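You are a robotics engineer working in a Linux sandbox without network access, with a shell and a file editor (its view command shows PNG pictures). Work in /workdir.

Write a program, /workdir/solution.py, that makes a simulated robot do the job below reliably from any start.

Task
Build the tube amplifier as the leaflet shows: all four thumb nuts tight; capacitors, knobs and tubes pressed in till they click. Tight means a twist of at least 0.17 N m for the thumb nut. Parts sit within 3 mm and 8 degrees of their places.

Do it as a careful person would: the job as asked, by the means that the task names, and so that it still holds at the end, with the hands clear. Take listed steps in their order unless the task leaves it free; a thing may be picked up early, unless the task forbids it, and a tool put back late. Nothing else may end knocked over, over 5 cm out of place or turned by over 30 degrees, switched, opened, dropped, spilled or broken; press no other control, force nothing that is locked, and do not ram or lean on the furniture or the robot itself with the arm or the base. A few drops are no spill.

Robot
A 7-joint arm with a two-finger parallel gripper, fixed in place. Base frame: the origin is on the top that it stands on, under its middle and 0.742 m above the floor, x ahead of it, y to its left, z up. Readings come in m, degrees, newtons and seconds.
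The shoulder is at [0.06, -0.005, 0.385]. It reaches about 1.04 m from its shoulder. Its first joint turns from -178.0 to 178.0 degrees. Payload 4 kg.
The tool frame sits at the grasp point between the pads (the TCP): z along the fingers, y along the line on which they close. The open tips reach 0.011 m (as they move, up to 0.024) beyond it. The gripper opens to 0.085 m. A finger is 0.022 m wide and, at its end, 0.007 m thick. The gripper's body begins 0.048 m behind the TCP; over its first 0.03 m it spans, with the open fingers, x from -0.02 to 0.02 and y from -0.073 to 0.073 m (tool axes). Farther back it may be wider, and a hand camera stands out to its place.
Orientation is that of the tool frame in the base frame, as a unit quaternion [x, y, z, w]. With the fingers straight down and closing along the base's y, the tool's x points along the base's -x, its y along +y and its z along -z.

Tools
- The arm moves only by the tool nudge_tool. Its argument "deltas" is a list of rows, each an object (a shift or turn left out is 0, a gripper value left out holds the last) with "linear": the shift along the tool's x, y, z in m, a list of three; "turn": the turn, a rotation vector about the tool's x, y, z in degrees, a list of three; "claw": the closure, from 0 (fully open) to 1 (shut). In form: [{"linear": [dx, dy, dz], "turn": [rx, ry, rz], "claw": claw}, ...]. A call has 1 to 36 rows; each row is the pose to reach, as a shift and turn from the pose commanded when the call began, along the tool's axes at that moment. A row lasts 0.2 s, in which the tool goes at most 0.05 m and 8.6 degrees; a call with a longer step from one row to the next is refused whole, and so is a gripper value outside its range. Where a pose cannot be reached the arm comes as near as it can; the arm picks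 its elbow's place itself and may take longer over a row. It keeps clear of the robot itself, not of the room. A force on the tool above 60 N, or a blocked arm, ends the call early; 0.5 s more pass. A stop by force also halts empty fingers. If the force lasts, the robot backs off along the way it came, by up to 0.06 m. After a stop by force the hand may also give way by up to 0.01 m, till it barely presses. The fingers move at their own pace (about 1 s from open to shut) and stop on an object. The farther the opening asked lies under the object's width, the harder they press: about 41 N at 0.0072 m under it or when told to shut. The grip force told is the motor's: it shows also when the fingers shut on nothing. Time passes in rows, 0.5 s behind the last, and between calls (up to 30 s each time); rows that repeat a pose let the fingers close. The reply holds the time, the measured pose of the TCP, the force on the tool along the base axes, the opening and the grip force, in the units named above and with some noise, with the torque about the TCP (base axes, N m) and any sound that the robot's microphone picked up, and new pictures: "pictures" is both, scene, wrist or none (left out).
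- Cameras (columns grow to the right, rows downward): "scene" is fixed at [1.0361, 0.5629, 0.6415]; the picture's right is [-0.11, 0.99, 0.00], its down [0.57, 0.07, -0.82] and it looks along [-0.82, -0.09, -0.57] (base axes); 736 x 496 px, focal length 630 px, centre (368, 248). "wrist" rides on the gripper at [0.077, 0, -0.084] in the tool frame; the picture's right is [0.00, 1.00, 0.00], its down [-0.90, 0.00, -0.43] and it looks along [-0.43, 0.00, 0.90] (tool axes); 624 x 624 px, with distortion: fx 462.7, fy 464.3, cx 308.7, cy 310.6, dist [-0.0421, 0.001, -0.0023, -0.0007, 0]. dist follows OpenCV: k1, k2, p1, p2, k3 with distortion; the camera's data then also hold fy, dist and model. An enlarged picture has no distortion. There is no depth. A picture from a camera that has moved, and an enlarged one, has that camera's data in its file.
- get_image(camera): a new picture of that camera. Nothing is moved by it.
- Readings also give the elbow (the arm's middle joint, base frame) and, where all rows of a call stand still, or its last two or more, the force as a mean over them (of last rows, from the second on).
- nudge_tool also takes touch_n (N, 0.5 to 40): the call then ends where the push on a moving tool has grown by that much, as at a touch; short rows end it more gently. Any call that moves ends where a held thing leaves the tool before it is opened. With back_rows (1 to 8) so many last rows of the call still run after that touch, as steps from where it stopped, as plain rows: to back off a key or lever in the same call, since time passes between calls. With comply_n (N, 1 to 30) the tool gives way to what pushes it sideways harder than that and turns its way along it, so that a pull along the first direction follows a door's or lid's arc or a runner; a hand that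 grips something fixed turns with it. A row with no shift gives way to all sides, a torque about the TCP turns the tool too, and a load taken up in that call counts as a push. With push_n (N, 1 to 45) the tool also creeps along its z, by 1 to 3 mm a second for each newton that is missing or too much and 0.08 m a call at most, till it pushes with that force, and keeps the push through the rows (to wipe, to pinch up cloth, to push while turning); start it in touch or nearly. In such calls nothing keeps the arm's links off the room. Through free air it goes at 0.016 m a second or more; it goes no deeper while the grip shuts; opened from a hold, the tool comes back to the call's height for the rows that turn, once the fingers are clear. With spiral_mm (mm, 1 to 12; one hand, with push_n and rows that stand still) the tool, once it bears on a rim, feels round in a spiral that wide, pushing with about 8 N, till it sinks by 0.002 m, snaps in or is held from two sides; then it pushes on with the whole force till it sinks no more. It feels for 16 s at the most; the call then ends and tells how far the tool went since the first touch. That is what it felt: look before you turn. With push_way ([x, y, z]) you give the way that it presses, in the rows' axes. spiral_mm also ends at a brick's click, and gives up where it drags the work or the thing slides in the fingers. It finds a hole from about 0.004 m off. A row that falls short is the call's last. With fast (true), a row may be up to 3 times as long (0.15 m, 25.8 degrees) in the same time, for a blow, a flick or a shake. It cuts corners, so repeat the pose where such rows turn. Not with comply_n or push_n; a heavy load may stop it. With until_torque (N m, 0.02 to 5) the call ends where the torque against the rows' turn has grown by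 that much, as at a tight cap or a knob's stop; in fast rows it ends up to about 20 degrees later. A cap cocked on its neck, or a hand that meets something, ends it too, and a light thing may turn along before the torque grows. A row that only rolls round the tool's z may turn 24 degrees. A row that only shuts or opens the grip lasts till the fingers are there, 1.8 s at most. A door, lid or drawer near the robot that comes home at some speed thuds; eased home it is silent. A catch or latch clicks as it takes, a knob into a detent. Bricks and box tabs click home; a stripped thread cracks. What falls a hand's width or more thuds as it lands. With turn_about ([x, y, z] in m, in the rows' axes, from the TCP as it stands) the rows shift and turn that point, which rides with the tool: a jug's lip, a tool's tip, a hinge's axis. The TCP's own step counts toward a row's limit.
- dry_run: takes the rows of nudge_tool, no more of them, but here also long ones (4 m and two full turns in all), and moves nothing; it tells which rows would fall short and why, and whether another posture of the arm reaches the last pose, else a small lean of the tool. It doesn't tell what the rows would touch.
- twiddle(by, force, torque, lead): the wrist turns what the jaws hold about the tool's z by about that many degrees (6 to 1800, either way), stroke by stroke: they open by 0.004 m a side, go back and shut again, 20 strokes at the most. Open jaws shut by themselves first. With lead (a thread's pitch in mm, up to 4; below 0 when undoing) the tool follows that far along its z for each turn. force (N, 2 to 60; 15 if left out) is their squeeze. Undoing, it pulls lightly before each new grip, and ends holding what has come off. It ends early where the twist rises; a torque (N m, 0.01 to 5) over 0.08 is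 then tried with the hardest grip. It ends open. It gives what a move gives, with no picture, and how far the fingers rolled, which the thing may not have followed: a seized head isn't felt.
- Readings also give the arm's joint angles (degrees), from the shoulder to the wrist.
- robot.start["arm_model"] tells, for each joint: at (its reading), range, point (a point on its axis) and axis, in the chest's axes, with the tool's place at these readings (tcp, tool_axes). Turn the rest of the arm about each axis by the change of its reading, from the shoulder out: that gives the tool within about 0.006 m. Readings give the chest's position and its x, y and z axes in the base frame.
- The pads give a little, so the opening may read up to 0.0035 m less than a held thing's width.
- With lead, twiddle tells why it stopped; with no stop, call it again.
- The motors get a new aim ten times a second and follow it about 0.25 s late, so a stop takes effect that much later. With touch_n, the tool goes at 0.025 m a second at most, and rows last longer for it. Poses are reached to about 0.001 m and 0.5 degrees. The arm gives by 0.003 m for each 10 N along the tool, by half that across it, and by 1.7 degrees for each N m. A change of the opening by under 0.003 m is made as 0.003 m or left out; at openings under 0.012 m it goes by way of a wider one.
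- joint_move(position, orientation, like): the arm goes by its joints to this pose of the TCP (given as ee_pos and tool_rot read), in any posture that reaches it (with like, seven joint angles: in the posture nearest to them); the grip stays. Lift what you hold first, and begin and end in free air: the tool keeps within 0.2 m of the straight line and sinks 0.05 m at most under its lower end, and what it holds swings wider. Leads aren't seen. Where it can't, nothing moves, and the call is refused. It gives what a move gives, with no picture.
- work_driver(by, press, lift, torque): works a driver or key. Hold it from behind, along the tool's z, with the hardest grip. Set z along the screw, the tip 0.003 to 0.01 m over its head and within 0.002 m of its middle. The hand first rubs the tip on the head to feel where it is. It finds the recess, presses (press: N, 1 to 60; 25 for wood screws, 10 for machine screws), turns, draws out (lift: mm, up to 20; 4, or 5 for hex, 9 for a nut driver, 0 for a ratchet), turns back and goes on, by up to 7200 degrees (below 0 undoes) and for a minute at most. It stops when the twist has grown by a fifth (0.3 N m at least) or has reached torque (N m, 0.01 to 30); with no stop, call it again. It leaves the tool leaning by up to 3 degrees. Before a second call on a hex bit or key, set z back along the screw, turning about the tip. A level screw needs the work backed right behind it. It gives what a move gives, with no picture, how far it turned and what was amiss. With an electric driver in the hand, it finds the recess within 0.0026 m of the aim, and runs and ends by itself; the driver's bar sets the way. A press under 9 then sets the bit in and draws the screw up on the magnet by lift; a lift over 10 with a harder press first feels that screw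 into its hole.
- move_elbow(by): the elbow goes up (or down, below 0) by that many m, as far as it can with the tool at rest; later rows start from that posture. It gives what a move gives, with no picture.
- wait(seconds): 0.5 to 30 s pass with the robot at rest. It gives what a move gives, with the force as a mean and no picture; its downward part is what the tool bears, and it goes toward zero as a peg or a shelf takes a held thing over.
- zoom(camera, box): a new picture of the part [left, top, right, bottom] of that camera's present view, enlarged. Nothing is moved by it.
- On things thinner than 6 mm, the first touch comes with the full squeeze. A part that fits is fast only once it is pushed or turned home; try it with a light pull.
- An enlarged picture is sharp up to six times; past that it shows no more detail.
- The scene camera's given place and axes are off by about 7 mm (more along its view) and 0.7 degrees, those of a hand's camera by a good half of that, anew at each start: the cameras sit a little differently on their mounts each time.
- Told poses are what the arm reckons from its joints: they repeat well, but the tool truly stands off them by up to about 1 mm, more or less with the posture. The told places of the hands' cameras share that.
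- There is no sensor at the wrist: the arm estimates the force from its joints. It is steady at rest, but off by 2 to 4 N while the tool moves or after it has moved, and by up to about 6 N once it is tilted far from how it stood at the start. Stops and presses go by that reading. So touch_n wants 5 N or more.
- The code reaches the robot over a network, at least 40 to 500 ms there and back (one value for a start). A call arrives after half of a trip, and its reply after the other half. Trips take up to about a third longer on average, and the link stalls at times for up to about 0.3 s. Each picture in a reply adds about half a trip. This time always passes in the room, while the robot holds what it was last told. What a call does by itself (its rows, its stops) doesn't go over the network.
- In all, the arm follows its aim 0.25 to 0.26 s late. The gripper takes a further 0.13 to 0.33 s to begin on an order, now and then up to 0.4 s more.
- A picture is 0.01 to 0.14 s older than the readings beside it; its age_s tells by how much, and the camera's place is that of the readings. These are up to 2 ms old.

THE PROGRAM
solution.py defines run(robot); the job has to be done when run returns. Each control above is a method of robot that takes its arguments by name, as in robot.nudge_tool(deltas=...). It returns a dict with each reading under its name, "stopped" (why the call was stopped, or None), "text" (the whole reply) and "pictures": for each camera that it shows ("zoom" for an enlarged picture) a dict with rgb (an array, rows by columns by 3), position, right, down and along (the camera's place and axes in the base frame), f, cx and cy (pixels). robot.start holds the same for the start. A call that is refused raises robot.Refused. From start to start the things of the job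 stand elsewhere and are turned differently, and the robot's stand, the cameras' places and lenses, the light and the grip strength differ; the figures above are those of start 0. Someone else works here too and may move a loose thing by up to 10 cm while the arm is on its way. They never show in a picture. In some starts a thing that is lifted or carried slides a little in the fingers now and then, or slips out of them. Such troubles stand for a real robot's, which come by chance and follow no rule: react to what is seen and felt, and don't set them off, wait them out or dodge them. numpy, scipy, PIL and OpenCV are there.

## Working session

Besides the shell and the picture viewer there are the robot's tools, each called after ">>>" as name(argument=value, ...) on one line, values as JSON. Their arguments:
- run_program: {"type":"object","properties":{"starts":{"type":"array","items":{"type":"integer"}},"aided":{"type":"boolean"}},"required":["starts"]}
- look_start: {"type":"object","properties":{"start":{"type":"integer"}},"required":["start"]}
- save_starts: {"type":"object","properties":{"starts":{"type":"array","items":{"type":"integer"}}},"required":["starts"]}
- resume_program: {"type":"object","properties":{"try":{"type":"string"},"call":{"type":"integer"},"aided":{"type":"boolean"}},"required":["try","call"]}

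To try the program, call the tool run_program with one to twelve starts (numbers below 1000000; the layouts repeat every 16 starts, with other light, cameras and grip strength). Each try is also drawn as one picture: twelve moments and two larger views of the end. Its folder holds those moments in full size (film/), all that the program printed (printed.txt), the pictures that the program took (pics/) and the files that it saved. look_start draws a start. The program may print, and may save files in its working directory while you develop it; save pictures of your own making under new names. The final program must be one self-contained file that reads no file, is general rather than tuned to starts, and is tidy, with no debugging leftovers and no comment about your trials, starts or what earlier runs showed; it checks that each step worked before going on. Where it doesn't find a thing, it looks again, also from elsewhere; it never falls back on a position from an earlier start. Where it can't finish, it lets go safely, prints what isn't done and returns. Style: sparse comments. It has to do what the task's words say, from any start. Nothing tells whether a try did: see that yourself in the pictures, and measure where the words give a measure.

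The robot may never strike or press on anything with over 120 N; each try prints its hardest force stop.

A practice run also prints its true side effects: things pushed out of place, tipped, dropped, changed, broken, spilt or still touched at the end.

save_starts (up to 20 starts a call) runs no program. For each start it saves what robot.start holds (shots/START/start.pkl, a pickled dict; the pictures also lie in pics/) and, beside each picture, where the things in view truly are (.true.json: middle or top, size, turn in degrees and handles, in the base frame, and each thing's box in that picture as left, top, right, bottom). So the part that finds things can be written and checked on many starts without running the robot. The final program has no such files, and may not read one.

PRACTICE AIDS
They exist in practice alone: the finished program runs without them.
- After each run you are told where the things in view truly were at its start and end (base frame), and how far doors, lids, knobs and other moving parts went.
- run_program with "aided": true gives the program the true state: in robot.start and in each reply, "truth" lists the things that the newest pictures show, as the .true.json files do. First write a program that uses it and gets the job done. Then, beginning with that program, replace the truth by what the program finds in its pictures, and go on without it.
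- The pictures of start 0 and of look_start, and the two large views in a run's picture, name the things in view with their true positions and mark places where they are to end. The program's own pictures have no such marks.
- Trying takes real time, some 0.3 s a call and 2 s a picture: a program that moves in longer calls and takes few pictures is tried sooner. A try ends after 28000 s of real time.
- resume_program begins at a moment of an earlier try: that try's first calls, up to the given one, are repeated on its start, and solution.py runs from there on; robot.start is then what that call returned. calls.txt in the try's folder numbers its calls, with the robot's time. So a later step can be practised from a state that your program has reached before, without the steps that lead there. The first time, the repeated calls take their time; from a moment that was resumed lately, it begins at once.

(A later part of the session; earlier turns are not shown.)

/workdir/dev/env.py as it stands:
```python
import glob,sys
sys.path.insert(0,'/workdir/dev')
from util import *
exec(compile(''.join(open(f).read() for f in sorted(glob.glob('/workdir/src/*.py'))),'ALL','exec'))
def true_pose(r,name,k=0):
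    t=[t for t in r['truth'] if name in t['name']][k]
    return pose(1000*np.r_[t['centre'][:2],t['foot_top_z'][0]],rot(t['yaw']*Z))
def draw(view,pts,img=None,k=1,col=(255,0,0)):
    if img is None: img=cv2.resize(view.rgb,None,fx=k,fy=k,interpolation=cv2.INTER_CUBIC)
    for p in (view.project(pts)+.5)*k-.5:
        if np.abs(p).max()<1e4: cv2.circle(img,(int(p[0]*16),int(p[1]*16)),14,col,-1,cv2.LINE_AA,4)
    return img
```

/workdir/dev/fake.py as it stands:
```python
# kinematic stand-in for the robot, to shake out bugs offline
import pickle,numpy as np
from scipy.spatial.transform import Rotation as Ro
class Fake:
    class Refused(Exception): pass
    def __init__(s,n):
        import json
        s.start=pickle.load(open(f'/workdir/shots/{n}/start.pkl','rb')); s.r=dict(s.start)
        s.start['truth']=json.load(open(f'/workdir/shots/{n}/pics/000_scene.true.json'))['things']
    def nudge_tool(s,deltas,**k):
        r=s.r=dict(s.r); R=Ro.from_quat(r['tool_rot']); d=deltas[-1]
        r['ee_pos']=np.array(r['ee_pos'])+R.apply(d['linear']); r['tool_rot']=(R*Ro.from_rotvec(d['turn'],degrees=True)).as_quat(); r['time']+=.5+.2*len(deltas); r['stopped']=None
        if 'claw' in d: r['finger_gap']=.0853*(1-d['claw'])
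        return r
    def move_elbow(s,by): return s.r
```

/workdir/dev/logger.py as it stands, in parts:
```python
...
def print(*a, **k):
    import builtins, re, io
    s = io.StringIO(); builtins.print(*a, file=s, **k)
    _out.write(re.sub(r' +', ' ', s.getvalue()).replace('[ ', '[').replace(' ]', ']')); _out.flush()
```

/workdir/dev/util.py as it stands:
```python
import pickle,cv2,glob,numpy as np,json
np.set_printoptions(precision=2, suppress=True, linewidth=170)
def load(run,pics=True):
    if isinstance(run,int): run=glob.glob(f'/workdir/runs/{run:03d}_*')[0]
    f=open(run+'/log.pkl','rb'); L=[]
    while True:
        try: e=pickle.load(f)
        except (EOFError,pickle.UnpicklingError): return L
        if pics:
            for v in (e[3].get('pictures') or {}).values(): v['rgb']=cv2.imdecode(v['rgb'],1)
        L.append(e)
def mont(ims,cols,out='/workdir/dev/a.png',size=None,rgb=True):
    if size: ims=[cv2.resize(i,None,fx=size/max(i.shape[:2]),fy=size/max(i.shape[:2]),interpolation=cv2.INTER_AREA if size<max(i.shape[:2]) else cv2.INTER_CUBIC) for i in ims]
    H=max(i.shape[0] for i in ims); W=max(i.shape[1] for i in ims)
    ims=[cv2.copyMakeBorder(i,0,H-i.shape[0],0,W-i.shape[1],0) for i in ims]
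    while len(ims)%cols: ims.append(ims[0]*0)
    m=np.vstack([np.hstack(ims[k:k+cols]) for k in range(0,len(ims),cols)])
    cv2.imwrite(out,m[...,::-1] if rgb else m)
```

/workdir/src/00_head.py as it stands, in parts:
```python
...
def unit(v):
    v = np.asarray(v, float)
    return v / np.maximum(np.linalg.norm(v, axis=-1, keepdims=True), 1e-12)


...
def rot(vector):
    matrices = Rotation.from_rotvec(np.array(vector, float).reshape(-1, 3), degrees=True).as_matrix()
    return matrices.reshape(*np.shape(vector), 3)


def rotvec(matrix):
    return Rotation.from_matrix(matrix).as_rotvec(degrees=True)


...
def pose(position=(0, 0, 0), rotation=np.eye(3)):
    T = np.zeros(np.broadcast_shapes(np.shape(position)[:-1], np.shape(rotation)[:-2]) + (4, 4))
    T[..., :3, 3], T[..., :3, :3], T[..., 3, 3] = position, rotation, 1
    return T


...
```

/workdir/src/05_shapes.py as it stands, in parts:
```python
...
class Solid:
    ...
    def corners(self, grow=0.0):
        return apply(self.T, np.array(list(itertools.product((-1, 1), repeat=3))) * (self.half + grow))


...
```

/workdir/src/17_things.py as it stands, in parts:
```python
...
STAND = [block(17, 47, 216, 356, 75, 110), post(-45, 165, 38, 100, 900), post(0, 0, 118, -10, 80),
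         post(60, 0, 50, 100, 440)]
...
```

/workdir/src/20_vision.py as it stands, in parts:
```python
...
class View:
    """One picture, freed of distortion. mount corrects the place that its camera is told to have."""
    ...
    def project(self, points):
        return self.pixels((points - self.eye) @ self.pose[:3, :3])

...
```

>>> run_program(starts=[32,35,38,40,41,42,11,44,45,46,47,49], aided=true)

```text
start 32: the program ran to its end; ended at 33 s after 18 calls; force stops 0; side effects: none; picture: runs/013_start32/film.png
truly, at the start (base frame, m): amplifier plinth middle [0.159, 0.549, 0.044], turned 42.0 degrees; circuit board middle [-0.081, 0.426, 0.03], turned 42.0 degrees; cover plate middle [0.349, 0.741, 0.026], turned 42.0 degrees; brass spacer middle [-0.046, 0.276, 0.021], turned 42.0 degrees; brass spacer middle [-0.009, 0.31, 0.021], turned 42.0 degrees; brass spacer middle [0.197, 0.308, 0.012], turned -108.0 degrees; brass spacer middle [0.153, 0.226, 0.012], turned -61.0 degrees; capacitor middle [-0.002, 0.593, 0.016], turned -54.0 degrees; capacitor middle [0.048, 0.623, 0.016], turned -66.0 degrees; thumb nut middle [0.405, 0.51, 0.004], turned -61.0 degrees; thumb nut middle [0.495, 0.616, 0.004], turned -53.0 degrees; thumb nut middle [0.521, 0.667, 0.01], turned 87.0 degrees; thumb nut middle [0.514, 0.544, 0.004], turned 43.0 degrees; amplifier tube middle [0.151, 0.698, 0.021], turned -103.0 degrees; amplifier tube middle [0.215, 0.857, 0.016], turned 74.0 degrees; control knob middle [0.32, 0.528, 0.016], turned 32.0 degrees
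truly, at the end (base frame, m): amplifier plinth middle [0.159, 0.549, 0.044], turned 42.0 degrees; circuit board middle [-0.081, 0.426, 0.03], turned 42.0 degrees; cover plate middle [0.349, 0.741, 0.026], turned 42.0 degrees; brass spacer middle [-0.046, 0.276, 0.021], turned 42.0 degrees; brass spacer middle [-0.009, 0.31, 0.021], turned 42.0 degrees; brass spacer middle [0.197, 0.308, 0.012], turned -108.0 degrees; brass spacer middle [0.153, 0.226, 0.012], turned -61.0 degrees; capacitor middle [-0.002, 0.593, 0.016], turned -54.0 degrees; capacitor middle [0.048, 0.623, 0.016], turned -66.0 degrees; thumb nut middle [0.405, 0.51, 0.004], turned -61.0 degrees; thumb nut middle [0.495, 0.616, 0.004], turned -53.0 degrees; thumb nut middle [0.521, 0.667, 0.01], turned 87.0 degrees; thumb nut middle [0.514, 0.544, 0.004], turned 43.0 degrees; amplifier tube middle [0.151, 0.698, 0.021], turned -103.0 degrees; amplifier tube middle [0.215, 0.857, 0.016], turned 74.0 degrees; control knob middle [0.32, 0.528, 0.016], turned 32.0 degrees

start 35: the program ran to its end; ended at 156 s after 101 calls; force stops 0; side effects: none; picture: runs/013_start35/film.png
truly, at the start (base frame, m): amplifier plinth middle [0.413, 0.408, 0.046], turned 10.0 degrees; circuit board middle [0.144, 0.43, 0.032], turned 10.0 degrees; cover plate middle [0.675, 0.471, 0.027], turned 10.0 degrees; brass spacer middle [0.177, 0.193, 0.006], turned 9.0 degrees; brass spacer middle [0.144, 0.293, 0.023], turned 10.0 degrees; brass spacer middle [0.477, 0.182, 0.014], turned -100.0 degrees; brass spacer middle [0.353, 0.206, 0.014], turned -111.0 degrees; capacitor middle [0.38, 0.534, 0.018], turned -34.0 degrees; capacitor middle [0.3, 0.54, 0.018], turned 44.0 degrees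; thumb nut middle [0.623, 0.321, 0.015], turned -74.0 degrees; thumb nut middle [0.634, 0.253, 0.006], turned -81.0 degrees; thumb nut middle [0.847, 0.361, 0.015], turned 163.0 degrees; thumb nut middle [0.671, 0.152, 0.006], turned -98.0 degrees; amplifier tube middle [0.484, 0.568, 0.022], turned 19.0 degrees; amplifier tube middle [0.641, 0.576, 0.047], turned 10.0 degrees; control knob middle [0.284, 0.155, 0.008], turned 141.0 degrees
truly, at the end (base frame, m): amplifier plinth middle [0.413, 0.408, 0.046], turned 10.0 degrees; circuit board middle [0.144, 0.43, 0.032], turned 10.0 degrees; cover plate middle [0.675, 0.471, 0.027], turned 10.0 degrees; brass spacer middle [0.177, 0.193, 0.006], turned 9.0 degrees; brass spacer middle [0.144, 0.293, 0.023], turned 10.0 degrees; brass spacer middle [0.477, 0.182, 0.014], turned -100.0 degrees; brass spacer middle [0.353, 0.206, 0.014], turned -111.0 degrees; capacitor middle [0.38, 0.534, 0.018], turned -34.0 degrees; capacitor middle [0.3, 0.54, 0.018], turned 44.0 degrees; thumb nut middle [0.623, 0.321, 0.015], turned -74.0 degrees; thumb nut middle [0.634, 0.253, 0.006], turned -81.0 degrees; thumb nut middle [0.847, 0.361, 0.015], turned 163.0 degrees; thumb nut middle [0.671, 0.152, 0.006], turned -98.0 degrees; amplifier tube middle [0.484, 0.568, 0.022], turned 19.0 degrees; amplifier tube middle [0.641, 0.576, 0.047], turned 10.0 degrees; control knob middle [0.284, 0.155, 0.008], turned 141.0 degrees

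start 38: the program ran to its end; ended at 148 s after 107 calls; force stops 0; side effects: none; picture: runs/013_start38/film.png
truly, at the start (base frame, m): amplifier plinth middle [0.493, 0.274, 0.044], turned -5.0 degrees; circuit board middle [0.239, 0.364, 0.03], turned -5.0 degrees; cover plate middle [0.763, 0.267, 0.026], turned -5.0 degrees; brass spacer middle [0.154, 0.235, 0.021], turned -5.0 degrees; brass spacer middle [0.204, 0.231, 0.021], turned -5.0 degrees; brass spacer middle [0.369, 0.072, 0.012], turned -41.0 degrees; brass spacer middle [0.34, 0.095, 0.012], turned -2.0 degrees; capacitor middle [0.538, 0.384, 0.016], turned -149.0 degrees; capacitor middle [0.635, 0.402, 0.016], turned -123.0 degrees; thumb nut middle [0.641, 0.156, 0.013], turned -28.0 degrees; thumb nut middle [0.711, 0.004, 0.004], turned -95.0 degrees; thumb nut middle [0.732, 0.108, 0.013], turned -4.0 degrees; thumb nut middle [0.879, 0.12, 0.013], turned 113.0 degrees; amplifier tube middle [0.687, 0.384, 0.045], turned -5.0 degrees; amplifier tube middle [0.769, 0.417, 0.02], turned 2.0 degrees; control knob middle [0.354, 0.116, 0.009], turned 179.0 degrees
truly, at the end (base frame, m): amplifier plinth middle [0.493, 0.274, 0.044], turned -5.0 degrees; circuit board middle [0.239, 0.364, 0.03], turned -5.0 degrees; cover plate middle [0.763, 0.267, 0.026], turned -5.0 degrees; brass spacer middle [0.154, 0.235, 0.021], turned -5.0 degrees; brass spacer middle [0.204, 0.231, 0.021], turned -5.0 degrees; brass spacer middle [0.369, 0.072, 0.012], turned -41.0 degrees; brass spacer middle [0.34, 0.095, 0.012], turned -2.0 degrees; capacitor middle [0.538, 0.384, 0.016], turned -149.0 degrees; capacitor middle [0.635, 0.402, 0.016], turned -123.0 degrees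; thumb nut middle [0.641, 0.156, 0.013], turned -28.0 degrees; thumb nut middle [0.711, 0.004, 0.004], turned -95.0 degrees; thumb nut middle [0.732, 0.108, 0.013], turned -4.0 degrees; thumb nut middle [0.879, 0.12, 0.013], turned 113.0 degrees; amplifier tube middle [0.687, 0.384, 0.045], turned -5.0 degrees; amplifier tube middle [0.769, 0.417, 0.02], turned 2.0 degrees; control knob middle [0.354, 0.116, 0.009], turned 179.0 degrees

start 40: the program ran to its end; ended at 10 s after 8 calls; force stops 0; side effects: none; picture: runs/013_start40/film.png
truly, at the start (base frame, m): amplifier plinth middle [0.452, 0.296, 0.045], turned 2.0 degrees; circuit board middle [0.19, 0.357, 0.031], turned 2.0 degrees; cover plate middle [0.721, 0.32, 0.027], turned 2.0 degrees; brass spacer middle [0.12, 0.219, 0.022], turned 2.0 degrees; brass spacer middle [0.169, 0.221, 0.022], turned 2.0 degrees; brass spacer middle [0.286, 0.133, 0.013], turned 38.0 degrees; brass spacer middle [0.415, 0.084, 0.013], turned -24.0 degrees; capacitor middle [0.313, 0.402, 0.017], turned -129.0 degrees; capacitor middle [0.478, 0.427, 0.019], turned 2.0 degrees; thumb nut middle [0.613, 0.166, 0.014], turned 86.0 degrees; thumb nut middle [0.681, 0.136, 0.005], turned -155.0 degrees; thumb nut middle [0.664, 0.069, 0.005], turned -126.0 degrees; thumb nut middle [0.792, 0.182, 0.014], turned -71.0 degrees; amplifier tube middle [0.534, 0.434, 0.022], turned -75.0 degrees; amplifier tube middle [0.786, 0.566, 0.013], turned 39.0 degrees; control knob middle [0.434, 0.17, 0.017], turned 107.0 degrees
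truly, at the end (base frame, m): amplifier plinth middle [0.452, 0.296, 0.045], turned 2.0 degrees; circuit board middle [0.19, 0.357, 0.031], turned 2.0 degrees; cover plate middle [0.721, 0.32, 0.027], turned 2.0 degrees; brass spacer middle [0.12, 0.219, 0.022], turned 2.0 degrees; brass spacer middle [0.169, 0.221, 0.022], turned 2.0 degrees; brass spacer middle [0.286, 0.133, 0.013], turned 38.0 degrees; brass spacer middle [0.415, 0.084, 0.013], turned -24.0 degrees; capacitor middle [0.313, 0.402, 0.017], turned -129.0 degrees; capacitor middle [0.478, 0.427, 0.019], turned 2.0 degrees; thumb nut middle [0.613, 0.166, 0.014], turned 86.0 degrees; thumb nut middle [0.681, 0.136, 0.005], turned -155.0 degrees; thumb nut middle [0.664, 0.069, 0.005], turned -126.0 degrees; thumb nut middle [0.792, 0.182, 0.014], turned -71.0 degrees; amplifier tube middle [0.534, 0.434, 0.022], turned -75.0 degrees; amplifier tube middle [0.786, 0.566, 0.013], turned 39.0 degrees; control knob middle [0.434, 0.17, 0.017], turned 107.0 degrees

start 41: the program ran to its end; ended at 29 s after 19 calls; force stops 0; side effects: none; picture: runs/013_start41/film.png
truly, at the start (base frame, m): amplifier plinth middle [0.222, 0.518, 0.045], turned 34.0 degrees; circuit board middle [-0.034, 0.433, 0.032], turned 34.0 degrees; cover plate middle [0.438, 0.68, 0.027], turned 34.0 degrees; brass spacer middle [-0.022, 0.279, 0.023], turned 34.0 degrees; brass spacer middle [0.02, 0.306, 0.023], turned 34.0 degrees; brass spacer middle [0.151, 0.268, 0.006], turned 35.0 degrees; brass spacer middle [0.252, 0.385, 0.023], turned 136.0 degrees; capacitor middle [0.031, 0.562, 0.018], turned -116.0 degrees; capacitor middle [0.138, 0.608, 0.018], turned -33.0 degrees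; thumb nut middle [0.469, 0.422, 0.006], turned -163.0 degrees; thumb nut middle [0.519, 0.478, 0.006], turned 65.0 degrees; thumb nut middle [0.603, 0.601, 0.015], turned -65.0 degrees; thumb nut middle [0.485, 0.562, 0.015], turned 91.0 degrees; amplifier tube middle [0.17, 0.654, 0.022], turned -164.0 degrees; amplifier tube middle [0.365, 0.763, 0.046], turned 34.0 degrees; control knob middle [0.362, 0.411, 0.008], turned 114.0 degrees
truly, at the end (base frame, m): amplifier plinth middle [0.222, 0.518, 0.045], turned 34.0 degrees; circuit board middle [-0.034, 0.433, 0.032], turned 34.0 degrees; cover plate middle [0.438, 0.68, 0.027], turned 34.0 degrees; brass spacer middle [-0.022, 0.279, 0.023], turned 34.0 degrees; brass spacer middle [0.02, 0.306, 0.023], turned 34.0 degrees; brass spacer middle [0.151, 0.268, 0.006], turned 35.0 degrees; brass spacer middle [0.252, 0.385, 0.023], turned 136.0 degrees; capacitor middle [0.031, 0.562, 0.018], turned -116.0 degrees; capacitor middle [0.138, 0.608, 0.018], turned -33.0 degrees; thumb nut middle [0.469, 0.422, 0.006], turned -163.0 degrees; thumb nut middle [0.519, 0.478, 0.006], turned 65.0 degrees; thumb nut middle [0.603, 0.601, 0.015], turned -65.0 degrees; thumb nut middle [0.485, 0.562, 0.015], turned 91.0 degrees; amplifier tube middle [0.17, 0.654, 0.022], turned -164.0 degrees; amplifier tube middle [0.365, 0.763, 0.046], turned 34.0 degrees; control knob middle [0.362, 0.411, 0.008], turned 114.0 degrees

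start 42: the program ran to its end; ended at 119 s after 89 calls; force stops 0; side effects: none; picture: runs/013_start42/film.png
truly, at the start (base frame, m): amplifier plinth middle [0.23, 0.526, 0.037], turned 32.0 degrees; circuit board middle [-0.028, 0.449, 0.023], turned 32.0 degrees; cover plate middle [0.452, 0.681, 0.018], turned 32.0 degrees; brass spacer middle [-0.02, 0.294, 0.014], turned 32.0 degrees; brass spacer middle [0.069, 0.233, -0.003], turned 31.0 degrees; brass spacer middle [0.358, 0.34, 0.005], turned 131.0 degrees; brass spacer middle [0.124, 0.237, 0.005], turned 109.0 degrees; capacitor middle [0.126, 0.578, 0.009], turned 5.0 degrees; capacitor middle [0.074, 0.565, 0.009], turned -111.0 degrees; thumb nut middle [0.463, 0.487, 0.003], turned 44.0 degrees; thumb nut middle [0.474, 0.571, 0.006], turned 32.0 degrees; thumb nut middle [0.512, 0.514, 0.002], turned -41.0 degrees; thumb nut middle [0.556, 0.57, 0.006], turned 20.0 degrees; amplifier tube middle [0.228, 0.695, 0.013], turned -44.0 degrees; amplifier tube middle [0.381, 0.767, 0.038], turned 32.0 degrees; control knob middle [0.351, 0.39, -0.001], turned -28.0 degrees
truly, at the end (base frame, m): amplifier plinth middle [0.23, 0.526, 0.037], turned 32.0 degrees; circuit board middle [-0.028, 0.449, 0.023], turned 32.0 degrees; cover plate middle [0.452, 0.681, 0.018], turned 32.0 degrees; brass spacer middle [-0.02, 0.294, 0.014], turned 32.0 degrees; brass spacer middle [0.069, 0.233, -0.003], turned 31.0 degrees; brass spacer middle [0.358, 0.34, 0.005], turned 131.0 degrees; brass spacer middle [0.124, 0.237, 0.005], turned 109.0 degrees; capacitor middle [0.126, 0.578, 0.009], turned 5.0 degrees; capacitor middle [0.074, 0.565, 0.009], turned -111.0 degrees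; thumb nut middle [0.463, 0.487, 0.003], turned 44.0 degrees; thumb nut middle [0.474, 0.571, 0.006], turned 32.0 degrees; thumb nut middle [0.512, 0.514, 0.002], turned -41.0 degrees; thumb nut middle [0.556, 0.57, 0.006], turned 20.0 degrees; amplifier tube middle [0.228, 0.695, 0.013], turned -44.0 degrees; amplifier tube middle [0.381, 0.767, 0.038], turned 32.0 degrees; control knob middle [0.351, 0.39, -0.001], turned -28.0 degrees

start 11: the program ran to its end; ended at 90 s after 80 calls; force stops 0; side effects: none; picture: runs/013_start11/film.png
truly, at the start (base frame, m): amplifier plinth middle [0.262, 0.495, 0.04], turned 32.0 degrees; circuit board middle [0.004, 0.419, 0.026], turned 32.0 degrees; cover plate middle [0.484, 0.649, 0.021], turned 32.0 degrees; brass spacer middle [0.011, 0.264, 0.017], turned 32.0 degrees; brass spacer middle [0.053, 0.29, 0.017], turned 32.0 degrees; brass spacer middle [0.173, 0.349, 0.017], turned -163.0 degrees; brass spacer middle [0.335, 0.226, 0.008], turned -87.0 degrees; capacitor middle [0.152, 0.391, 0.012], turned -82.0 degrees; capacitor middle [0.153, 0.546, 0.012], turned 61.0 degrees; thumb nut middle [0.515, 0.373, 0.0], turned 152.0 degrees; thumb nut middle [0.721, 0.584, 0.0], turned -166.0 degrees; thumb nut middle [0.645, 0.573, 0.009], turned -58.0 degrees; thumb nut middle [0.595, 0.48, 0.0], turned 136.0 degrees; amplifier tube middle [0.297, 0.673, 0.016], turned 66.0 degrees; amplifier tube middle [0.35, 0.812, 0.007], turned -23.0 degrees; control knob middle [0.214, 0.314, 0.011], turned 84.0 degrees
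truly, at the end (base frame, m): amplifier plinth middle [0.262, 0.495, 0.04], turned 32.0 degrees; circuit board middle [0.004, 0.419, 0.026], turned 32.0 degrees; cover plate middle [0.484, 0.649, 0.021], turned 32.0 degrees; brass spacer middle [0.011, 0.264, 0.017], turned 32.0 degrees; brass spacer middle [0.053, 0.29, 0.017], turned 32.0 degrees; brass spacer middle [0.173, 0.349, 0.017], turned -163.0 degrees; brass spacer middle [0.335, 0.226, 0.008], turned -87.0 degrees; capacitor middle [0.152, 0.391, 0.012], turned -82.0 degrees; thumb nut middle [0.515, 0.373, 0.0], turned 152.0 degrees; thumb nut middle [0.721, 0.584, 0.0], turned -166.0 degrees; thumb nut middle [0.645, 0.573, 0.009], turned -58.0 degrees; thumb nut middle [0.595, 0.48, 0.0], turned 136.0 degrees; amplifier tube middle [0.297, 0.673, 0.016], turned 66.0 degrees; amplifier tube middle [0.35, 0.812, 0.007], turned -23.0 degrees; control knob middle [0.214, 0.314, 0.011], turned 84.0 degrees; control knob middle [0.395, 0.25, 0.002], turned 141.0 degrees

start 44: the program ran to its end; ended at 143 s after 95 calls; force stops 0; side effects: none; picture: runs/013_start44/film.png
truly, at the start (base frame, m): amplifier plinth middle [0.427, 0.361, 0.044], turned 9.0 degrees; circuit board middle [0.159, 0.391, 0.03], turned 9.0 degrees; cover plate middle [0.691, 0.418, 0.026], turned 9.0 degrees; brass spacer middle [0.106, 0.246, 0.021], turned 9.0 degrees; brass spacer middle [0.155, 0.254, 0.021], turned 9.0 degrees; brass spacer middle [0.293, 0.284, 0.021], turned 22.0 degrees; brass spacer middle [0.404, 0.114, 0.012], turned 136.0 degrees; capacitor middle [0.269, 0.484, 0.016], turned 175.0 degrees; capacitor middle [0.463, 0.471, 0.016], turned -49.0 degrees; thumb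 nut middle [0.636, 0.141, 0.004], turned 30.0 degrees; thumb nut middle [0.765, 0.226, 0.004], turned 168.0 degrees; thumb nut middle [0.786, 0.3, 0.013], turned -112.0 degrees; thumb nut middle [0.706, 0.193, 0.004], turned -106.0 degrees; amplifier tube middle [0.548, 0.519, 0.021], turned -166.0 degrees; amplifier tube middle [0.713, 0.588, 0.017], turned 58.0 degrees; control knob middle [0.33, 0.233, 0.016], turned -33.0 degrees
truly, at the end (base frame, m): amplifier plinth middle [0.427, 0.361, 0.044], turned 9.0 degrees; circuit board middle [0.159, 0.391, 0.03], turned 9.0 degrees; cover plate middle [0.691, 0.418, 0.026], turned 9.0 degrees; brass spacer middle [0.106, 0.246, 0.021], turned 9.0 degrees; brass spacer middle [0.155, 0.254, 0.021], turned 9.0 degrees; brass spacer middle [0.293, 0.284, 0.021], turned 22.0 degrees; brass spacer middle [0.404, 0.114, 0.012], turned 136.0 degrees; capacitor middle [0.269, 0.484, 0.016], turned 175.0 degrees; capacitor middle [0.463, 0.471, 0.016], turned -49.0 degrees; thumb nut middle [0.636, 0.141, 0.004], turned 30.0 degrees; thumb nut middle [0.765, 0.226, 0.004], turned 168.0 degrees; thumb nut middle [0.786, 0.3, 0.013], turned -112.0 degrees; thumb nut middle [0.706, 0.193, 0.004], turned -106.0 degrees; amplifier tube middle [0.548, 0.519, 0.021], turned -166.0 degrees; amplifier tube middle [0.713, 0.588, 0.017], turned 58.0 degrees; control knob middle [0.33, 0.233, 0.016], turned -33.0 degrees

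start 45: the program ran to its end; ended at 99 s after 84 calls; force stops 0; side effects: none; picture: runs/013_start45/film.png
truly, at the start (base frame, m): amplifier plinth middle [0.412, 0.417, 0.039], turned 13.0 degrees; circuit board middle [0.143, 0.427, 0.025], turned 13.0 degrees; cover plate middle [0.672, 0.493, 0.021], turned 13.0 degrees; brass spacer middle [0.101, 0.278, 0.016], turned 13.0 degrees; brass spacer middle [0.149, 0.29, 0.016], turned 13.0 degrees; brass spacer middle [0.338, 0.21, 0.007], turned 68.0 degrees; brass spacer middle [0.464, 0.175, 0.007], turned -60.0 degrees; capacitor middle [0.478, 0.557, 0.011], turned 41.0 degrees; capacitor middle [0.254, 0.538, 0.011], turned -69.0 degrees; thumb nut middle [0.631, 0.299, -0.001], turned -152.0 degrees; thumb nut middle [0.639, 0.357, 0.008], turned 147.0 degrees; thumb nut middle [0.731, 0.192, -0.001], turned 6.0 degrees; thumb nut middle [0.715, 0.326, 0.005], turned -59.0 degrees; amplifier tube middle [0.423, 0.533, 0.016], turned 151.0 degrees; amplifier tube middle [0.616, 0.758, 0.007], turned 101.0 degrees; control knob middle [0.552, 0.224, 0.002], turned -130.0 degrees
truly, at the end (base frame, m): amplifier plinth middle [0.412, 0.417, 0.039], turned 13.0 degrees; circuit board middle [0.143, 0.427, 0.025], turned 13.0 degrees; cover plate middle [0.672, 0.493, 0.021], turned 13.0 degrees; brass spacer middle [0.101, 0.278, 0.016], turned 13.0 degrees; brass spacer middle [0.149, 0.29, 0.016], turned 13.0 degrees; brass spacer middle [0.338, 0.21, 0.007], turned 68.0 degrees; brass spacer middle [0.464, 0.175, 0.007], turned -60.0 degrees; capacitor middle [0.478, 0.557, 0.011], turned 41.0 degrees; thumb nut middle [0.631, 0.299, -0.001], turned -152.0 degrees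; thumb nut middle [0.639, 0.357, 0.008], turned 147.0 degrees; thumb nut middle [0.731, 0.192, -0.001], turned 6.0 degrees; thumb nut middle [0.715, 0.326, 0.005], turned -59.0 degrees; amplifier tube middle [0.423, 0.533, 0.016], turned 151.0 degrees; amplifier tube middle [0.616, 0.758, 0.007], turned 101.0 degrees; control knob middle [0.552, 0.224, 0.002], turned -130.0 degrees; control knob middle [0.359, 0.288, 0.011], turned 96.0 degrees

start 46: the program ran to its end; ended at 125 s after 85 calls; force stops 0; side effects: none; picture: runs/013_start46/film.png
truly, at the start (base frame, m): amplifier plinth middle [0.366, 0.422, 0.043], turned -167.0 degrees; circuit board middle [0.077, 0.424, 0.029], turned 12.0 degrees; cover plate middle [0.607, 0.482, 0.025], turned 12.0 degrees; brass spacer middle [0.033, 0.276, 0.02], turned 12.0 degrees; brass spacer middle [0.082, 0.286, 0.02], turned 12.0 degrees; brass spacer middle [0.376, 0.249, 0.011], turned 31.0 degrees; brass spacer middle [0.334, 0.215, 0.011], turned -10.0 degrees; capacitor middle [0.315, 0.53, 0.015], turned 109.0 degrees; capacitor middle [0.348, 0.544, 0.017], turned 12.0 degrees; thumb nut middle [0.572, 0.301, 0.009], turned -100.0 degrees; thumb nut middle [0.591, 0.372, 0.012], turned 12.0 degrees; thumb nut middle [0.682, 0.323, 0.009], turned -122.0 degrees; thumb nut middle [0.621, 0.297, 0.003], turned 94.0 degrees; amplifier tube middle [0.403, 0.566, 0.019], turned -112.0 degrees; amplifier tube middle [0.558, 0.625, 0.019], turned -171.0 degrees; control knob middle [0.441, 0.226, 0.006], turned 140.0 degrees
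truly, at the end (base frame, m): amplifier plinth middle [0.366, 0.422, 0.043], turned -167.0 degrees; circuit board middle [0.077, 0.424, 0.029], turned 12.0 degrees; cover plate middle [0.607, 0.482, 0.025], turned 12.0 degrees; brass spacer middle [0.033, 0.276, 0.02], turned 12.0 degrees; brass spacer middle [0.082, 0.286, 0.02], turned 12.0 degrees; brass spacer middle [0.376, 0.249, 0.011], turned 31.0 degrees; brass spacer middle [0.334, 0.215, 0.011], turned -10.0 degrees; capacitor middle [0.315, 0.53, 0.015], turned 109.0 degrees; capacitor middle [0.348, 0.544, 0.017], turned 12.0 degrees; thumb nut middle [0.572, 0.301, 0.009], turned -100.0 degrees; thumb nut middle [0.591, 0.372, 0.012], turned 12.0 degrees; thumb nut middle [0.682, 0.323, 0.009], turned -122.0 degrees; thumb nut middle [0.621, 0.297, 0.003], turned 94.0 degrees; amplifier tube middle [0.403, 0.566, 0.019], turned -112.0 degrees; amplifier tube middle [0.558, 0.625, 0.019], turned -171.0 degrees; control knob middle [0.441, 0.226, 0.006], turned 140.0 degrees

start 47: the program ran to its end; ended at 119 s after 86 calls; force stops 0; side effects: none; picture: runs/013_start47/film.png
truly, at the start (base frame, m): amplifier plinth middle [0.45, 0.268, 0.042], turned 0.0 degrees; circuit board middle [0.206, 0.389, 0.029], turned -3.0 degrees; cover plate middle [0.733, 0.31, 0.024], turned -3.0 degrees; brass spacer middle [0.125, 0.258, 0.02], turned -3.0 degrees; brass spacer middle [0.175, 0.256, 0.02], turned -3.0 degrees; brass spacer middle [0.245, 0.173, 0.02], turned 116.0 degrees; brass spacer middle [0.275, 0.251, 0.02], turned -3.0 degrees; capacitor middle [0.399, 0.461, 0.015], turned -111.0 degrees; capacitor middle [0.602, 0.409, 0.015], turned 179.0 degrees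; thumb nut middle [0.627, 0.068, 0.003], turned -33.0 degrees; thumb nut middle [0.846, 0.159, 0.012], turned -42.0 degrees; thumb nut middle [0.773, 0.137, 0.009], turned 175.0 degrees; thumb nut middle [0.73, 0.152, 0.012], turned 96.0 degrees; amplifier tube middle [0.548, 0.445, 0.019], turned 69.0 degrees; amplifier tube middle [0.723, 0.42, 0.043], turned -3.0 degrees; control knob middle [0.467, 0.095, 0.005], turned 157.0 degrees
truly, at the end (base frame, m): amplifier plinth middle [0.45, 0.268, 0.042], turned 0.0 degrees; circuit board middle [0.206, 0.389, 0.029], turned -3.0 degrees; cover plate middle [0.733, 0.31, 0.024], turned -3.0 degrees; brass spacer middle [0.245, 0.173, 0.02], turned 116.0 degrees; capacitor middle [0.399, 0.461, 0.015], turned -111.0 degrees; capacitor middle [0.602, 0.409, 0.015], turned 179.0 degrees; thumb nut middle [0.627, 0.068, 0.003], turned -33.0 degrees; thumb nut middle [0.846, 0.159, 0.012], turned -42.0 degrees; thumb nut middle [0.773, 0.137, 0.009], turned 175.0 degrees; thumb nut middle [0.73, 0.152, 0.012], turned 96.0 degrees; amplifier tube middle [0.548, 0.445, 0.019], turned 69.0 degrees; amplifier tube middle [0.723, 0.42, 0.043], turned -3.0 degrees; control knob middle [0.467, 0.095, 0.005], turned 157.0 degrees; control knob middle [0.51, 0.146, 0.01], turned 77.0 degrees; control knob middle [0.416, 0.127, 0.005], turned -117.0 degrees; project board middle [0.463, 0.317, 0.008], turned -3.0 degrees

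start 49: the program ran to its end; ended at 120 s after 88 calls; force stops 0; side effects: none; picture: runs/013_start49/film.png
truly, at the start (base frame, m): amplifier plinth middle [0.504, 0.316, 0.037], turned 0.0 degrees; circuit board middle [0.243, 0.384, 0.023], turned 0.0 degrees; cover plate middle [0.773, 0.333, 0.019], turned 0.0 degrees; brass spacer middle [0.169, 0.248, 0.014], turned 0.0 degrees; brass spacer middle [0.219, 0.249, 0.014], turned 0.0 degrees; brass spacer middle [0.308, 0.149, 0.005], turned -154.0 degrees; brass spacer middle [0.649, 0.088, 0.005], turned 176.0 degrees; capacitor middle [0.391, 0.427, 0.009], turned -88.0 degrees; capacitor middle [0.607, 0.429, 0.009], turned 60.0 degrees; thumb nut middle [0.676, 0.157, 0.002], turned -149.0 degrees; thumb nut middle [0.908, 0.154, -0.003], turned -113.0 degrees; thumb nut middle [0.75, -0.001, -0.003], turned -178.0 degrees; thumb nut middle [0.744, 0.095, -0.003], turned 22.0 degrees; amplifier tube middle [0.546, 0.463, 0.014], turned -156.0 degrees; amplifier tube middle [0.758, 0.443, 0.038], turned 0.0 degrees; control knob middle [0.434, 0.17, 0.009], turned 149.0 degrees
truly, at the end (base frame, m): amplifier plinth middle [0.504, 0.316, 0.037], turned 0.0 degrees; circuit board middle [0.243, 0.384, 0.023], turned 0.0 degrees; cover plate middle [0.773, 0.333, 0.019], turned 0.0 degrees; brass spacer middle [0.169, 0.248, 0.014], turned 0.0 degrees; brass spacer middle [0.219, 0.249, 0.014], turned 0.0 degrees; brass spacer middle [0.308, 0.149, 0.005], turned -154.0 degrees; brass spacer middle [0.649, 0.088, 0.005], turned 176.0 degrees; capacitor middle [0.391, 0.427, 0.009], turned -88.0 degrees; capacitor middle [0.607, 0.429, 0.009], turned 60.0 degrees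; thumb nut middle [0.676, 0.157, 0.002], turned -149.0 degrees; thumb nut middle [0.908, 0.154, -0.003], turned -113.0 degrees; thumb nut middle [0.75, -0.001, -0.003], turned -178.0 degrees; thumb nut middle [0.744, 0.095, -0.003], turned 22.0 degrees; amplifier tube middle [0.546, 0.463, 0.014], turned -156.0 degrees; amplifier tube middle [0.758, 0.443, 0.038], turned 0.0 degrees; control knob middle [0.434, 0.17, 0.009], turned 149.0 degrees
```

```bash
cd /workdir; for d in runs/013_*; do echo $d; grep -E "^mount|^look|Error|Trouble|no place|out of reach," $d/out.txt | cut -c1-170; done; tail -3 runs/013_start32/out.txt
```

```text
runs/013_start11
mount [-3.16 0.04 -8.15] [-0.05 0.29 -0.51] 0.9616752271829316 [2.92 419.47 1.28]
runs/013_start32
out of reach, approached as far as the arm can: row 3 (row 3: the arm would meet the robot's body; short by 0.014 m and 7.0 degrees)
look the arm stopped on its way (out of reach)
out of reach, approached as far as the arm can: row 1 (row 1: the arm would meet the robot's body; short by 0.022 m and 6.0 degrees)
look the arm stopped on its way (out of reach)
out of reach, approached as far as the arm can: row 4 (row 4: the arm would meet the robot's body; short by 0.015 m and 9.0 degrees)
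look the arm stopped on its way (out of reach)
 raise Trouble("no place to look from")
<run_path>.Trouble: no place to look from
runs/013_start35
mount [-3.07 6.93 0.24] [-0.12 0.08 0.28] 0.9302938960060286 [144.16 429.6 9.86]
look no free way
runs/013_start38
mount [-3.98 2.94 3.71] [0.16 0.28 -1.19] 0.9497800586510264 [238.45 363.33 8.07]
out of reach, approached as far as the arm can: row 3 (row 3: joint 6, 7 at its end (1 is at the shoulder); short by 0.021 m and 0.0 degrees)
look the arm stopped on its way (out of reach)
out of reach, approached as far as the arm can: row 9 (row 9: joint 6, 7 at its end (1 is at the shoulder); short by 0.007 m and 4.0 degrees)
look the arm stopped on its way (out of reach)
runs/013_start40
 raise Trouble("the board is not to be seen")
<run_path>.Trouble: the board is not to be seen
runs/013_start41
out of reach, approached as far as the arm can: row 4 (row 4: the arm would meet the robot's body; short by 0.009 m and 7.0 degrees)
look the arm stopped on its way (out of reach)
out of reach, approached as far as the arm can: row 1 (row 1: the arm would meet the robot's body; short by 0.027 m and 8.0 degrees)
look the arm stopped on its way (out of reach)
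out of reach, approached as far as the arm can: row 1 (row 1: the arm would meet the robot's body; short by 0.007 m and 8.0 degrees)
look the arm stopped on its way (out of reach)
 raise Trouble("no place to look from")
<run_path>.Trouble: no place to look from
runs/013_start42
mount [1.14 -1.19 4.07] [0.08 0.03 0.49] 0.9863636363636363 [-27.7 449.57 -0.24]
runs/013_start44
mount [0.02 2.78 0.8] [0.03 0.32 0.49] 0.822205551387847 [159.68 389.12 11.3]
out of reach, approached as far as the arm can: row 6 (row 6: joint 6, 7 at its end (1 is at the shoulder); short by 0.012 m and 0.0 degrees)
look the arm stopped on its way (out of reach)
runs/013_start45
look no free way
mount [-1.38 5.23 -4.36] [0.02 0.31 0.19] 0.9420122887864824 [142.91 427.02 2.41]
runs/013_start46
mount [-2.34 4.59 -3.49] [-0.44 0.27 -0.37] 0.9897881996974282 [77.46 424.4 5.88]
runs/013_start47
mount [0.13 3.45 1.7] [0.51 -0.52 -0.12] 0.9873464830666171 [206.13 388.56 6.25]
runs/013_start49
mount [0.72 2.71 -2.67] [-0.1 0.1 -0.14] 0.9819854350325795 [242.58 384.36 0.39]
out of reach, approached as far as the arm can: row 6 (row 6: the arm would meet the robot's body; short by 0.007 m and 8.0 degrees)
look the arm stopped on its way (out of reach)
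out of reach, approached as far as the arm can: row 6 (row 6: the arm would meet the robot's body; short by 0.006 m and 9.0 degrees)
look the arm stopped on its way (out of reach)
out of reach, approached as far as the arm can: row 1 (row 1: the arm would meet the robot's body; short by 0.02 m and 8.0 degrees)
look the arm stopped on its way (out of reach)
no place to look from
 raise Trouble("no place to look from")
<run_path>.Trouble: no place to look from
```

```bash
cd /workdir; for s in 32 41 49 38; do echo == $s; grep -E "^travel.*reach|^ee_pos" runs/013_start$s/out.txt; done; grep -E "^board|^mat" runs/013_start40/out.txt runs/013_start44/out.txt -h; cat > dev/v1.py <<'E'
from env import *
ims=[]
for r in ('013_start40','013_start44'):
    L=load('runs/'+r)
    ims+=[e[3]['pictures']['zoom']['rgb'] for e in L if e[1]=='zoom'][2:8]
mont(ims,4,size=400)
E
python3 dev/v1.py
```

```text
== 32
travel 7 out of reach [100. 33. -3. 110. 168. -30. -131.] [88. 37. -40. 133. -86. -31. 145.] 30
ee_pos: [-0.0763, 0.4388, 0.1821]
travel 3 out of reach [100. 33. -2. 110. 168. -30. -131.] [88. 33. -29. 134. -75. -17. 120.] 31
ee_pos: [-0.0765, 0.4391, 0.1818]
travel 4 out of reach [98. 31. -7. 122. 174. -15. -115.] [88. 32. -22. 127. 41. 11. 27.] 33
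ee_pos: [-0.0687, 0.4061, 0.166]
== 41
travel 9 out of reach [99. 30. -1. 113. 175. -27. -146.] [88. 32. -31. 130. 75. 25. -11.] 27
ee_pos: [-0.0341, 0.4361, 0.1882]
travel 3 out of reach [99. 30. -1. 113. 175. -28. -146.] [88. 53. -61. 130. -86. -69. 101.] 28
ee_pos: [-0.0339, 0.4363, 0.188]
travel 5 out of reach [99. 30. -1. 113. 175. -28. -146.] [88. 34. -28. 116. 38. 33. 27.] 29
ee_pos: [-0.0339, 0.4363, 0.1881]
== 49
travel 12 out of reach [84. 22. 27. 141. 157. -30. -164.] [88. 23. -4. 139. 18. 30. -4.] 117
ee_pos: [0.1443, 0.1893, 0.1754]
travel 13 out of reach [80. 21. 12. 140. 175. -24. -155.] [83. 23. -0. 138. 28. 22. 41.] 119
ee_pos: [0.1445, 0.2121, 0.1728]
travel 3 out of reach [80. 21. 12. 140. 175. -24. -155.] [88. 34. -25. 136. 57. 43. -72.] 120
ee_pos: [0.1445, 0.2119, 0.1728]
== 38
travel 7 out of reach [-36. 94. -136. 94. -86. -117. 175.] [-9. 50. 0. 51. -18. 70. 64.] 51
ee_pos: [0.5763, -0.0063, 0.3038]
travel 10 out of reach [-23. 96. -119. 139. -108. -117. 176.] [11. 22. -0. 139. 10. 17. 105.] 91
ee_pos: [0.3157, 0.0544, 0.1658]
mat [434.78 311.82 4.] 2.0 0.9783022584033614
mat [449.24 305.21 4.] 2.0 0.9850672560690943
board [184.32 363.56 0.44] 0.4007220216606498
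mat [461.9 364.65 4.] 9.999999999999998 0.8972109156162466
board [159.24 392.34 12.04] 0.9874551971326165
board [162.02 390.5 11.94] 0.9942196531791907
board [162.04 390.99 11.11] 0.9833333333333333
board [158.68 392.99 11.46] 1.0
board [156.63 388.96 10.3] 0.982174688057041
```

View /workdir/dev/a.png

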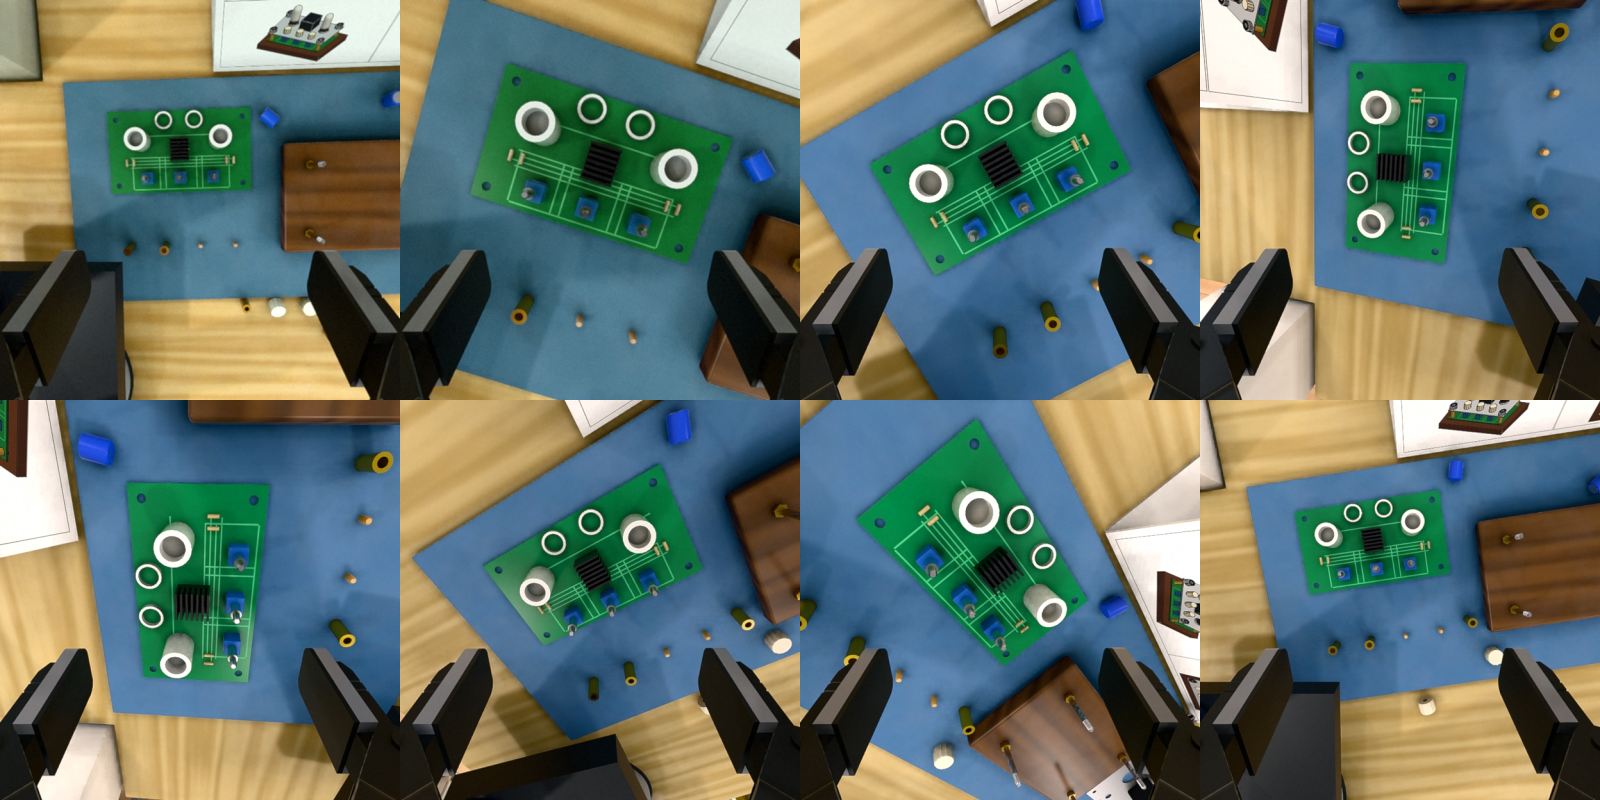

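```bash
cd /workdir; cat > dev/ik.py <<'E'
from env import *
import glob
from scipy.optimize import least_squares
def chain(model,chest):
    P=1000*(np.array(model['point'])+chest); A=unit(model['axis']); q0=np.array(model['at']); T0=pose(1000*(np.array(model['tcp'])+chest),np.array(model['tool_axes']).T)
    def fk(q):
        R=rot(A*(q-q0)[:,None]); steps=pose(P-np.einsum('nij,nj->ni',R,P),R)
        F=np.array(list(itertools.accumulate(steps,np.matmul)))
        return F[-1]@T0, np.einsum('nij,nj->ni',F[:,:3,:3],P)+F[:,:3,3], np.einsum('nij,nj->ni',F[:,:3,:3],A)
    return fk
def track(fk,q,poses,w,lam,pull=0,rest=None):
    for G in poses:
        for _ in range(4):
            T,P,A=fk(q); J=np.r_[np.cross(A,T[:3,3]-P).T/1000,A.T]*w
            e=np.r_[(G-T)[:3,3]/1000,np.radians(rotvec(G[:3,:3]@T[:3,:3].T))]
            q=q+np.degrees(w*(J.T@np.linalg.solve(J@J.T+lam**2*np.eye(6),e)))
    return q
D=[]
for run in sorted(glob.glob('runs/013_*')):
    L=load(run,False); s=L[0][3]; fk=chain(s['arm_model'],s['chest position']); prev=s
    for e in L[1:]:
        r=e[3]
        if 'ee_pos' not in r: continue
        if e[1]=='nudge_tool' and 'out of reach' not in r['text']:
            T=fk(np.array(prev['joint angles']))[0]
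            D.append((fk,np.array(prev['joint angles']),[T@pose(1000*np.array(d['linear']),rot(d['turn'])) for d in e[2]['deltas']],np.array(r['joint angles']),run[-2:],e[0]))
        prev=r
if __name__=='__main__':
    E=np.array([track(fk,q,P,np.ones(7),.003)-q1 for fk,q,P,q1,_,_ in D]); m=np.abs(E).max(1)
    print(len(D),np.percentile(m,[25,50,75,90,95,99]))
    for i in np.argsort(-m)[:14]: print(D[i][4:],len(D[i][2]),D[i][1].round(),D[i][3].round(),E[i].round())
E
python3 dev/ik.py | sed 's/  */ /g'
```

```text
370 [ 0.7 1.33 6.24 17.86 33.85 109.1 ]
('35', 16) 6 [ 99. 30. 9. 137. -43. -10. 86.] [ 6. 37. -97. 127. -124. -50. 137.] [132. -33. 170. 3. 101. 83. -96.]
('45', 18) 6 [ 99. 32. 8. 139. 143. 13. -101.] [ 11. 30. -85. 125. 49. 41. -35.] [ 114. -21. 143. 3. 103. -74. -102.]
('46', 16) 6 [ 75. 36. 1. 103. -24. 43. 52.] [ 73. 42. -47. 135. 98. 46. -66.] [ 54. -9. 74. 2. -111. -50. 107.]
('11', 18) 6 [ 95. 32. -7. 135. 150. 6. -77.] [ 20. 36. -92. 126. 43. 43. -5.] [ 79. -30. 108. 2. 110. -79. -106.]
('38', 15) 6 [ 88. 28. 23. 141. 35. -7. -55.] [ 55. 21. -26. 140. -95. -22. 31.] [ 46. -1. 58. 1. 109. 24. -107.]
('44', 66) 4 [ 30. 42. -8. 124. 68. -19. -35.] [ 2. 62. -56. 93. 56. 39. -26.] [ 42. -14. 75. 2. 71. -77. -94.]
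('32', 7) 5 [ 90. 6. -12. 122. -2. 33. 9.] [ 70. 43. -54. 132. 97. 33. -90.] [ 36. -14. 52. 1. -89. -35. 85.]
('42', 15) 7 [ 91. 36. -5. 100. -7. 40. 19.] [ 93. 36. -30. 133. 101. 30. -58.] [ 41. -3. 55. 1. -84. -35. 80.]
('41', 7) 5 [ 64. 8. -32. 121. -1. 34. 16.] [ 57. 46. -60. 134. 98. 35. -82.] [ 36. -17. 54. 1. -79. -38. 75.]
('44', 7) 8 [ 83. 27. 4. 141. -12. -8. 2.] [ 50. 23. -40. 139. -100. -24. 29.] [ 58. -4. 74. 2. 58. 30. -57.]
('11', 21) 7 [ 29. 14. -63. 126. -0. 32. 41.] [-23. -6. -41. 138. -31. 52. 112.] [-41. 28. -64. -0. 35. -10. -47.]
('44', 5) 5 [ 30. 2. -32. 127. -3. 32. 10.] [ 83. 27. 4. 141. -12. -8. 2.] [ 13. 1. 18. 0. 56. -3. -56.]
('44', 19) 8 [ 61. 30. -30. 135. -100. -21. 170.] [ -11. 35. -99. 129. -132. -45. 155.] [ -1. -23. 21. -0. -43. 14. 47.]
('44', 16) 11 [ 66. 32. -14. 106. -170. -45. 165.] [ 52. 34. -44. 134. -96. -30. 167.] [ 32. -8. 43. 1. -24. 22. 23.]
```

```bash
cd /workdir; cat > dev/v1.py <<'E'
from ik import *
Q=np.array([d[3] for d in D]); print(Q[Q[:,0]>98].round()[:,:4].tolist())
from fake import Fake
ims=[]
for n in (3,5,7,9,12,16,17,19,22,30,31,32):
    v=View(Fake(n).start['pictures']['scene'],np.eye(4))
    pts=np.array([[-45,165,z] for z in range(100,1000,50)]+list(STAND[0].corners()))
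    im=v.rgb.copy()
    for p in v.project(pts):
        if np.abs(p).max()<1e4: cv2.circle(im,(int(p[0]),int(p[1])),3,(255,0,0),-1)
    ims.append(im)
mont(ims,4,size=440)
E
python3 dev/v1.py; ls runs/013_start32/film | head -20
```

```text
[[102.0, 34.0, 16.0, 108.0], [100.0, 37.0, 3.0, 100.0], [99.0, 30.0, 9.0, 137.0], [100.0, 33.0, 6.0, 104.0], [99.0, 32.0, 8.0, 139.0], [111.0, 43.0, 32.0, 127.0]]
00_0s.png
01_0s.png
02_7s.png
03_7s.png
04_17s.png
05_17s.png
06_23s.png
07_23s.png
08_28s.png
09_28s.png
10_33s.png
11_33s.png
```

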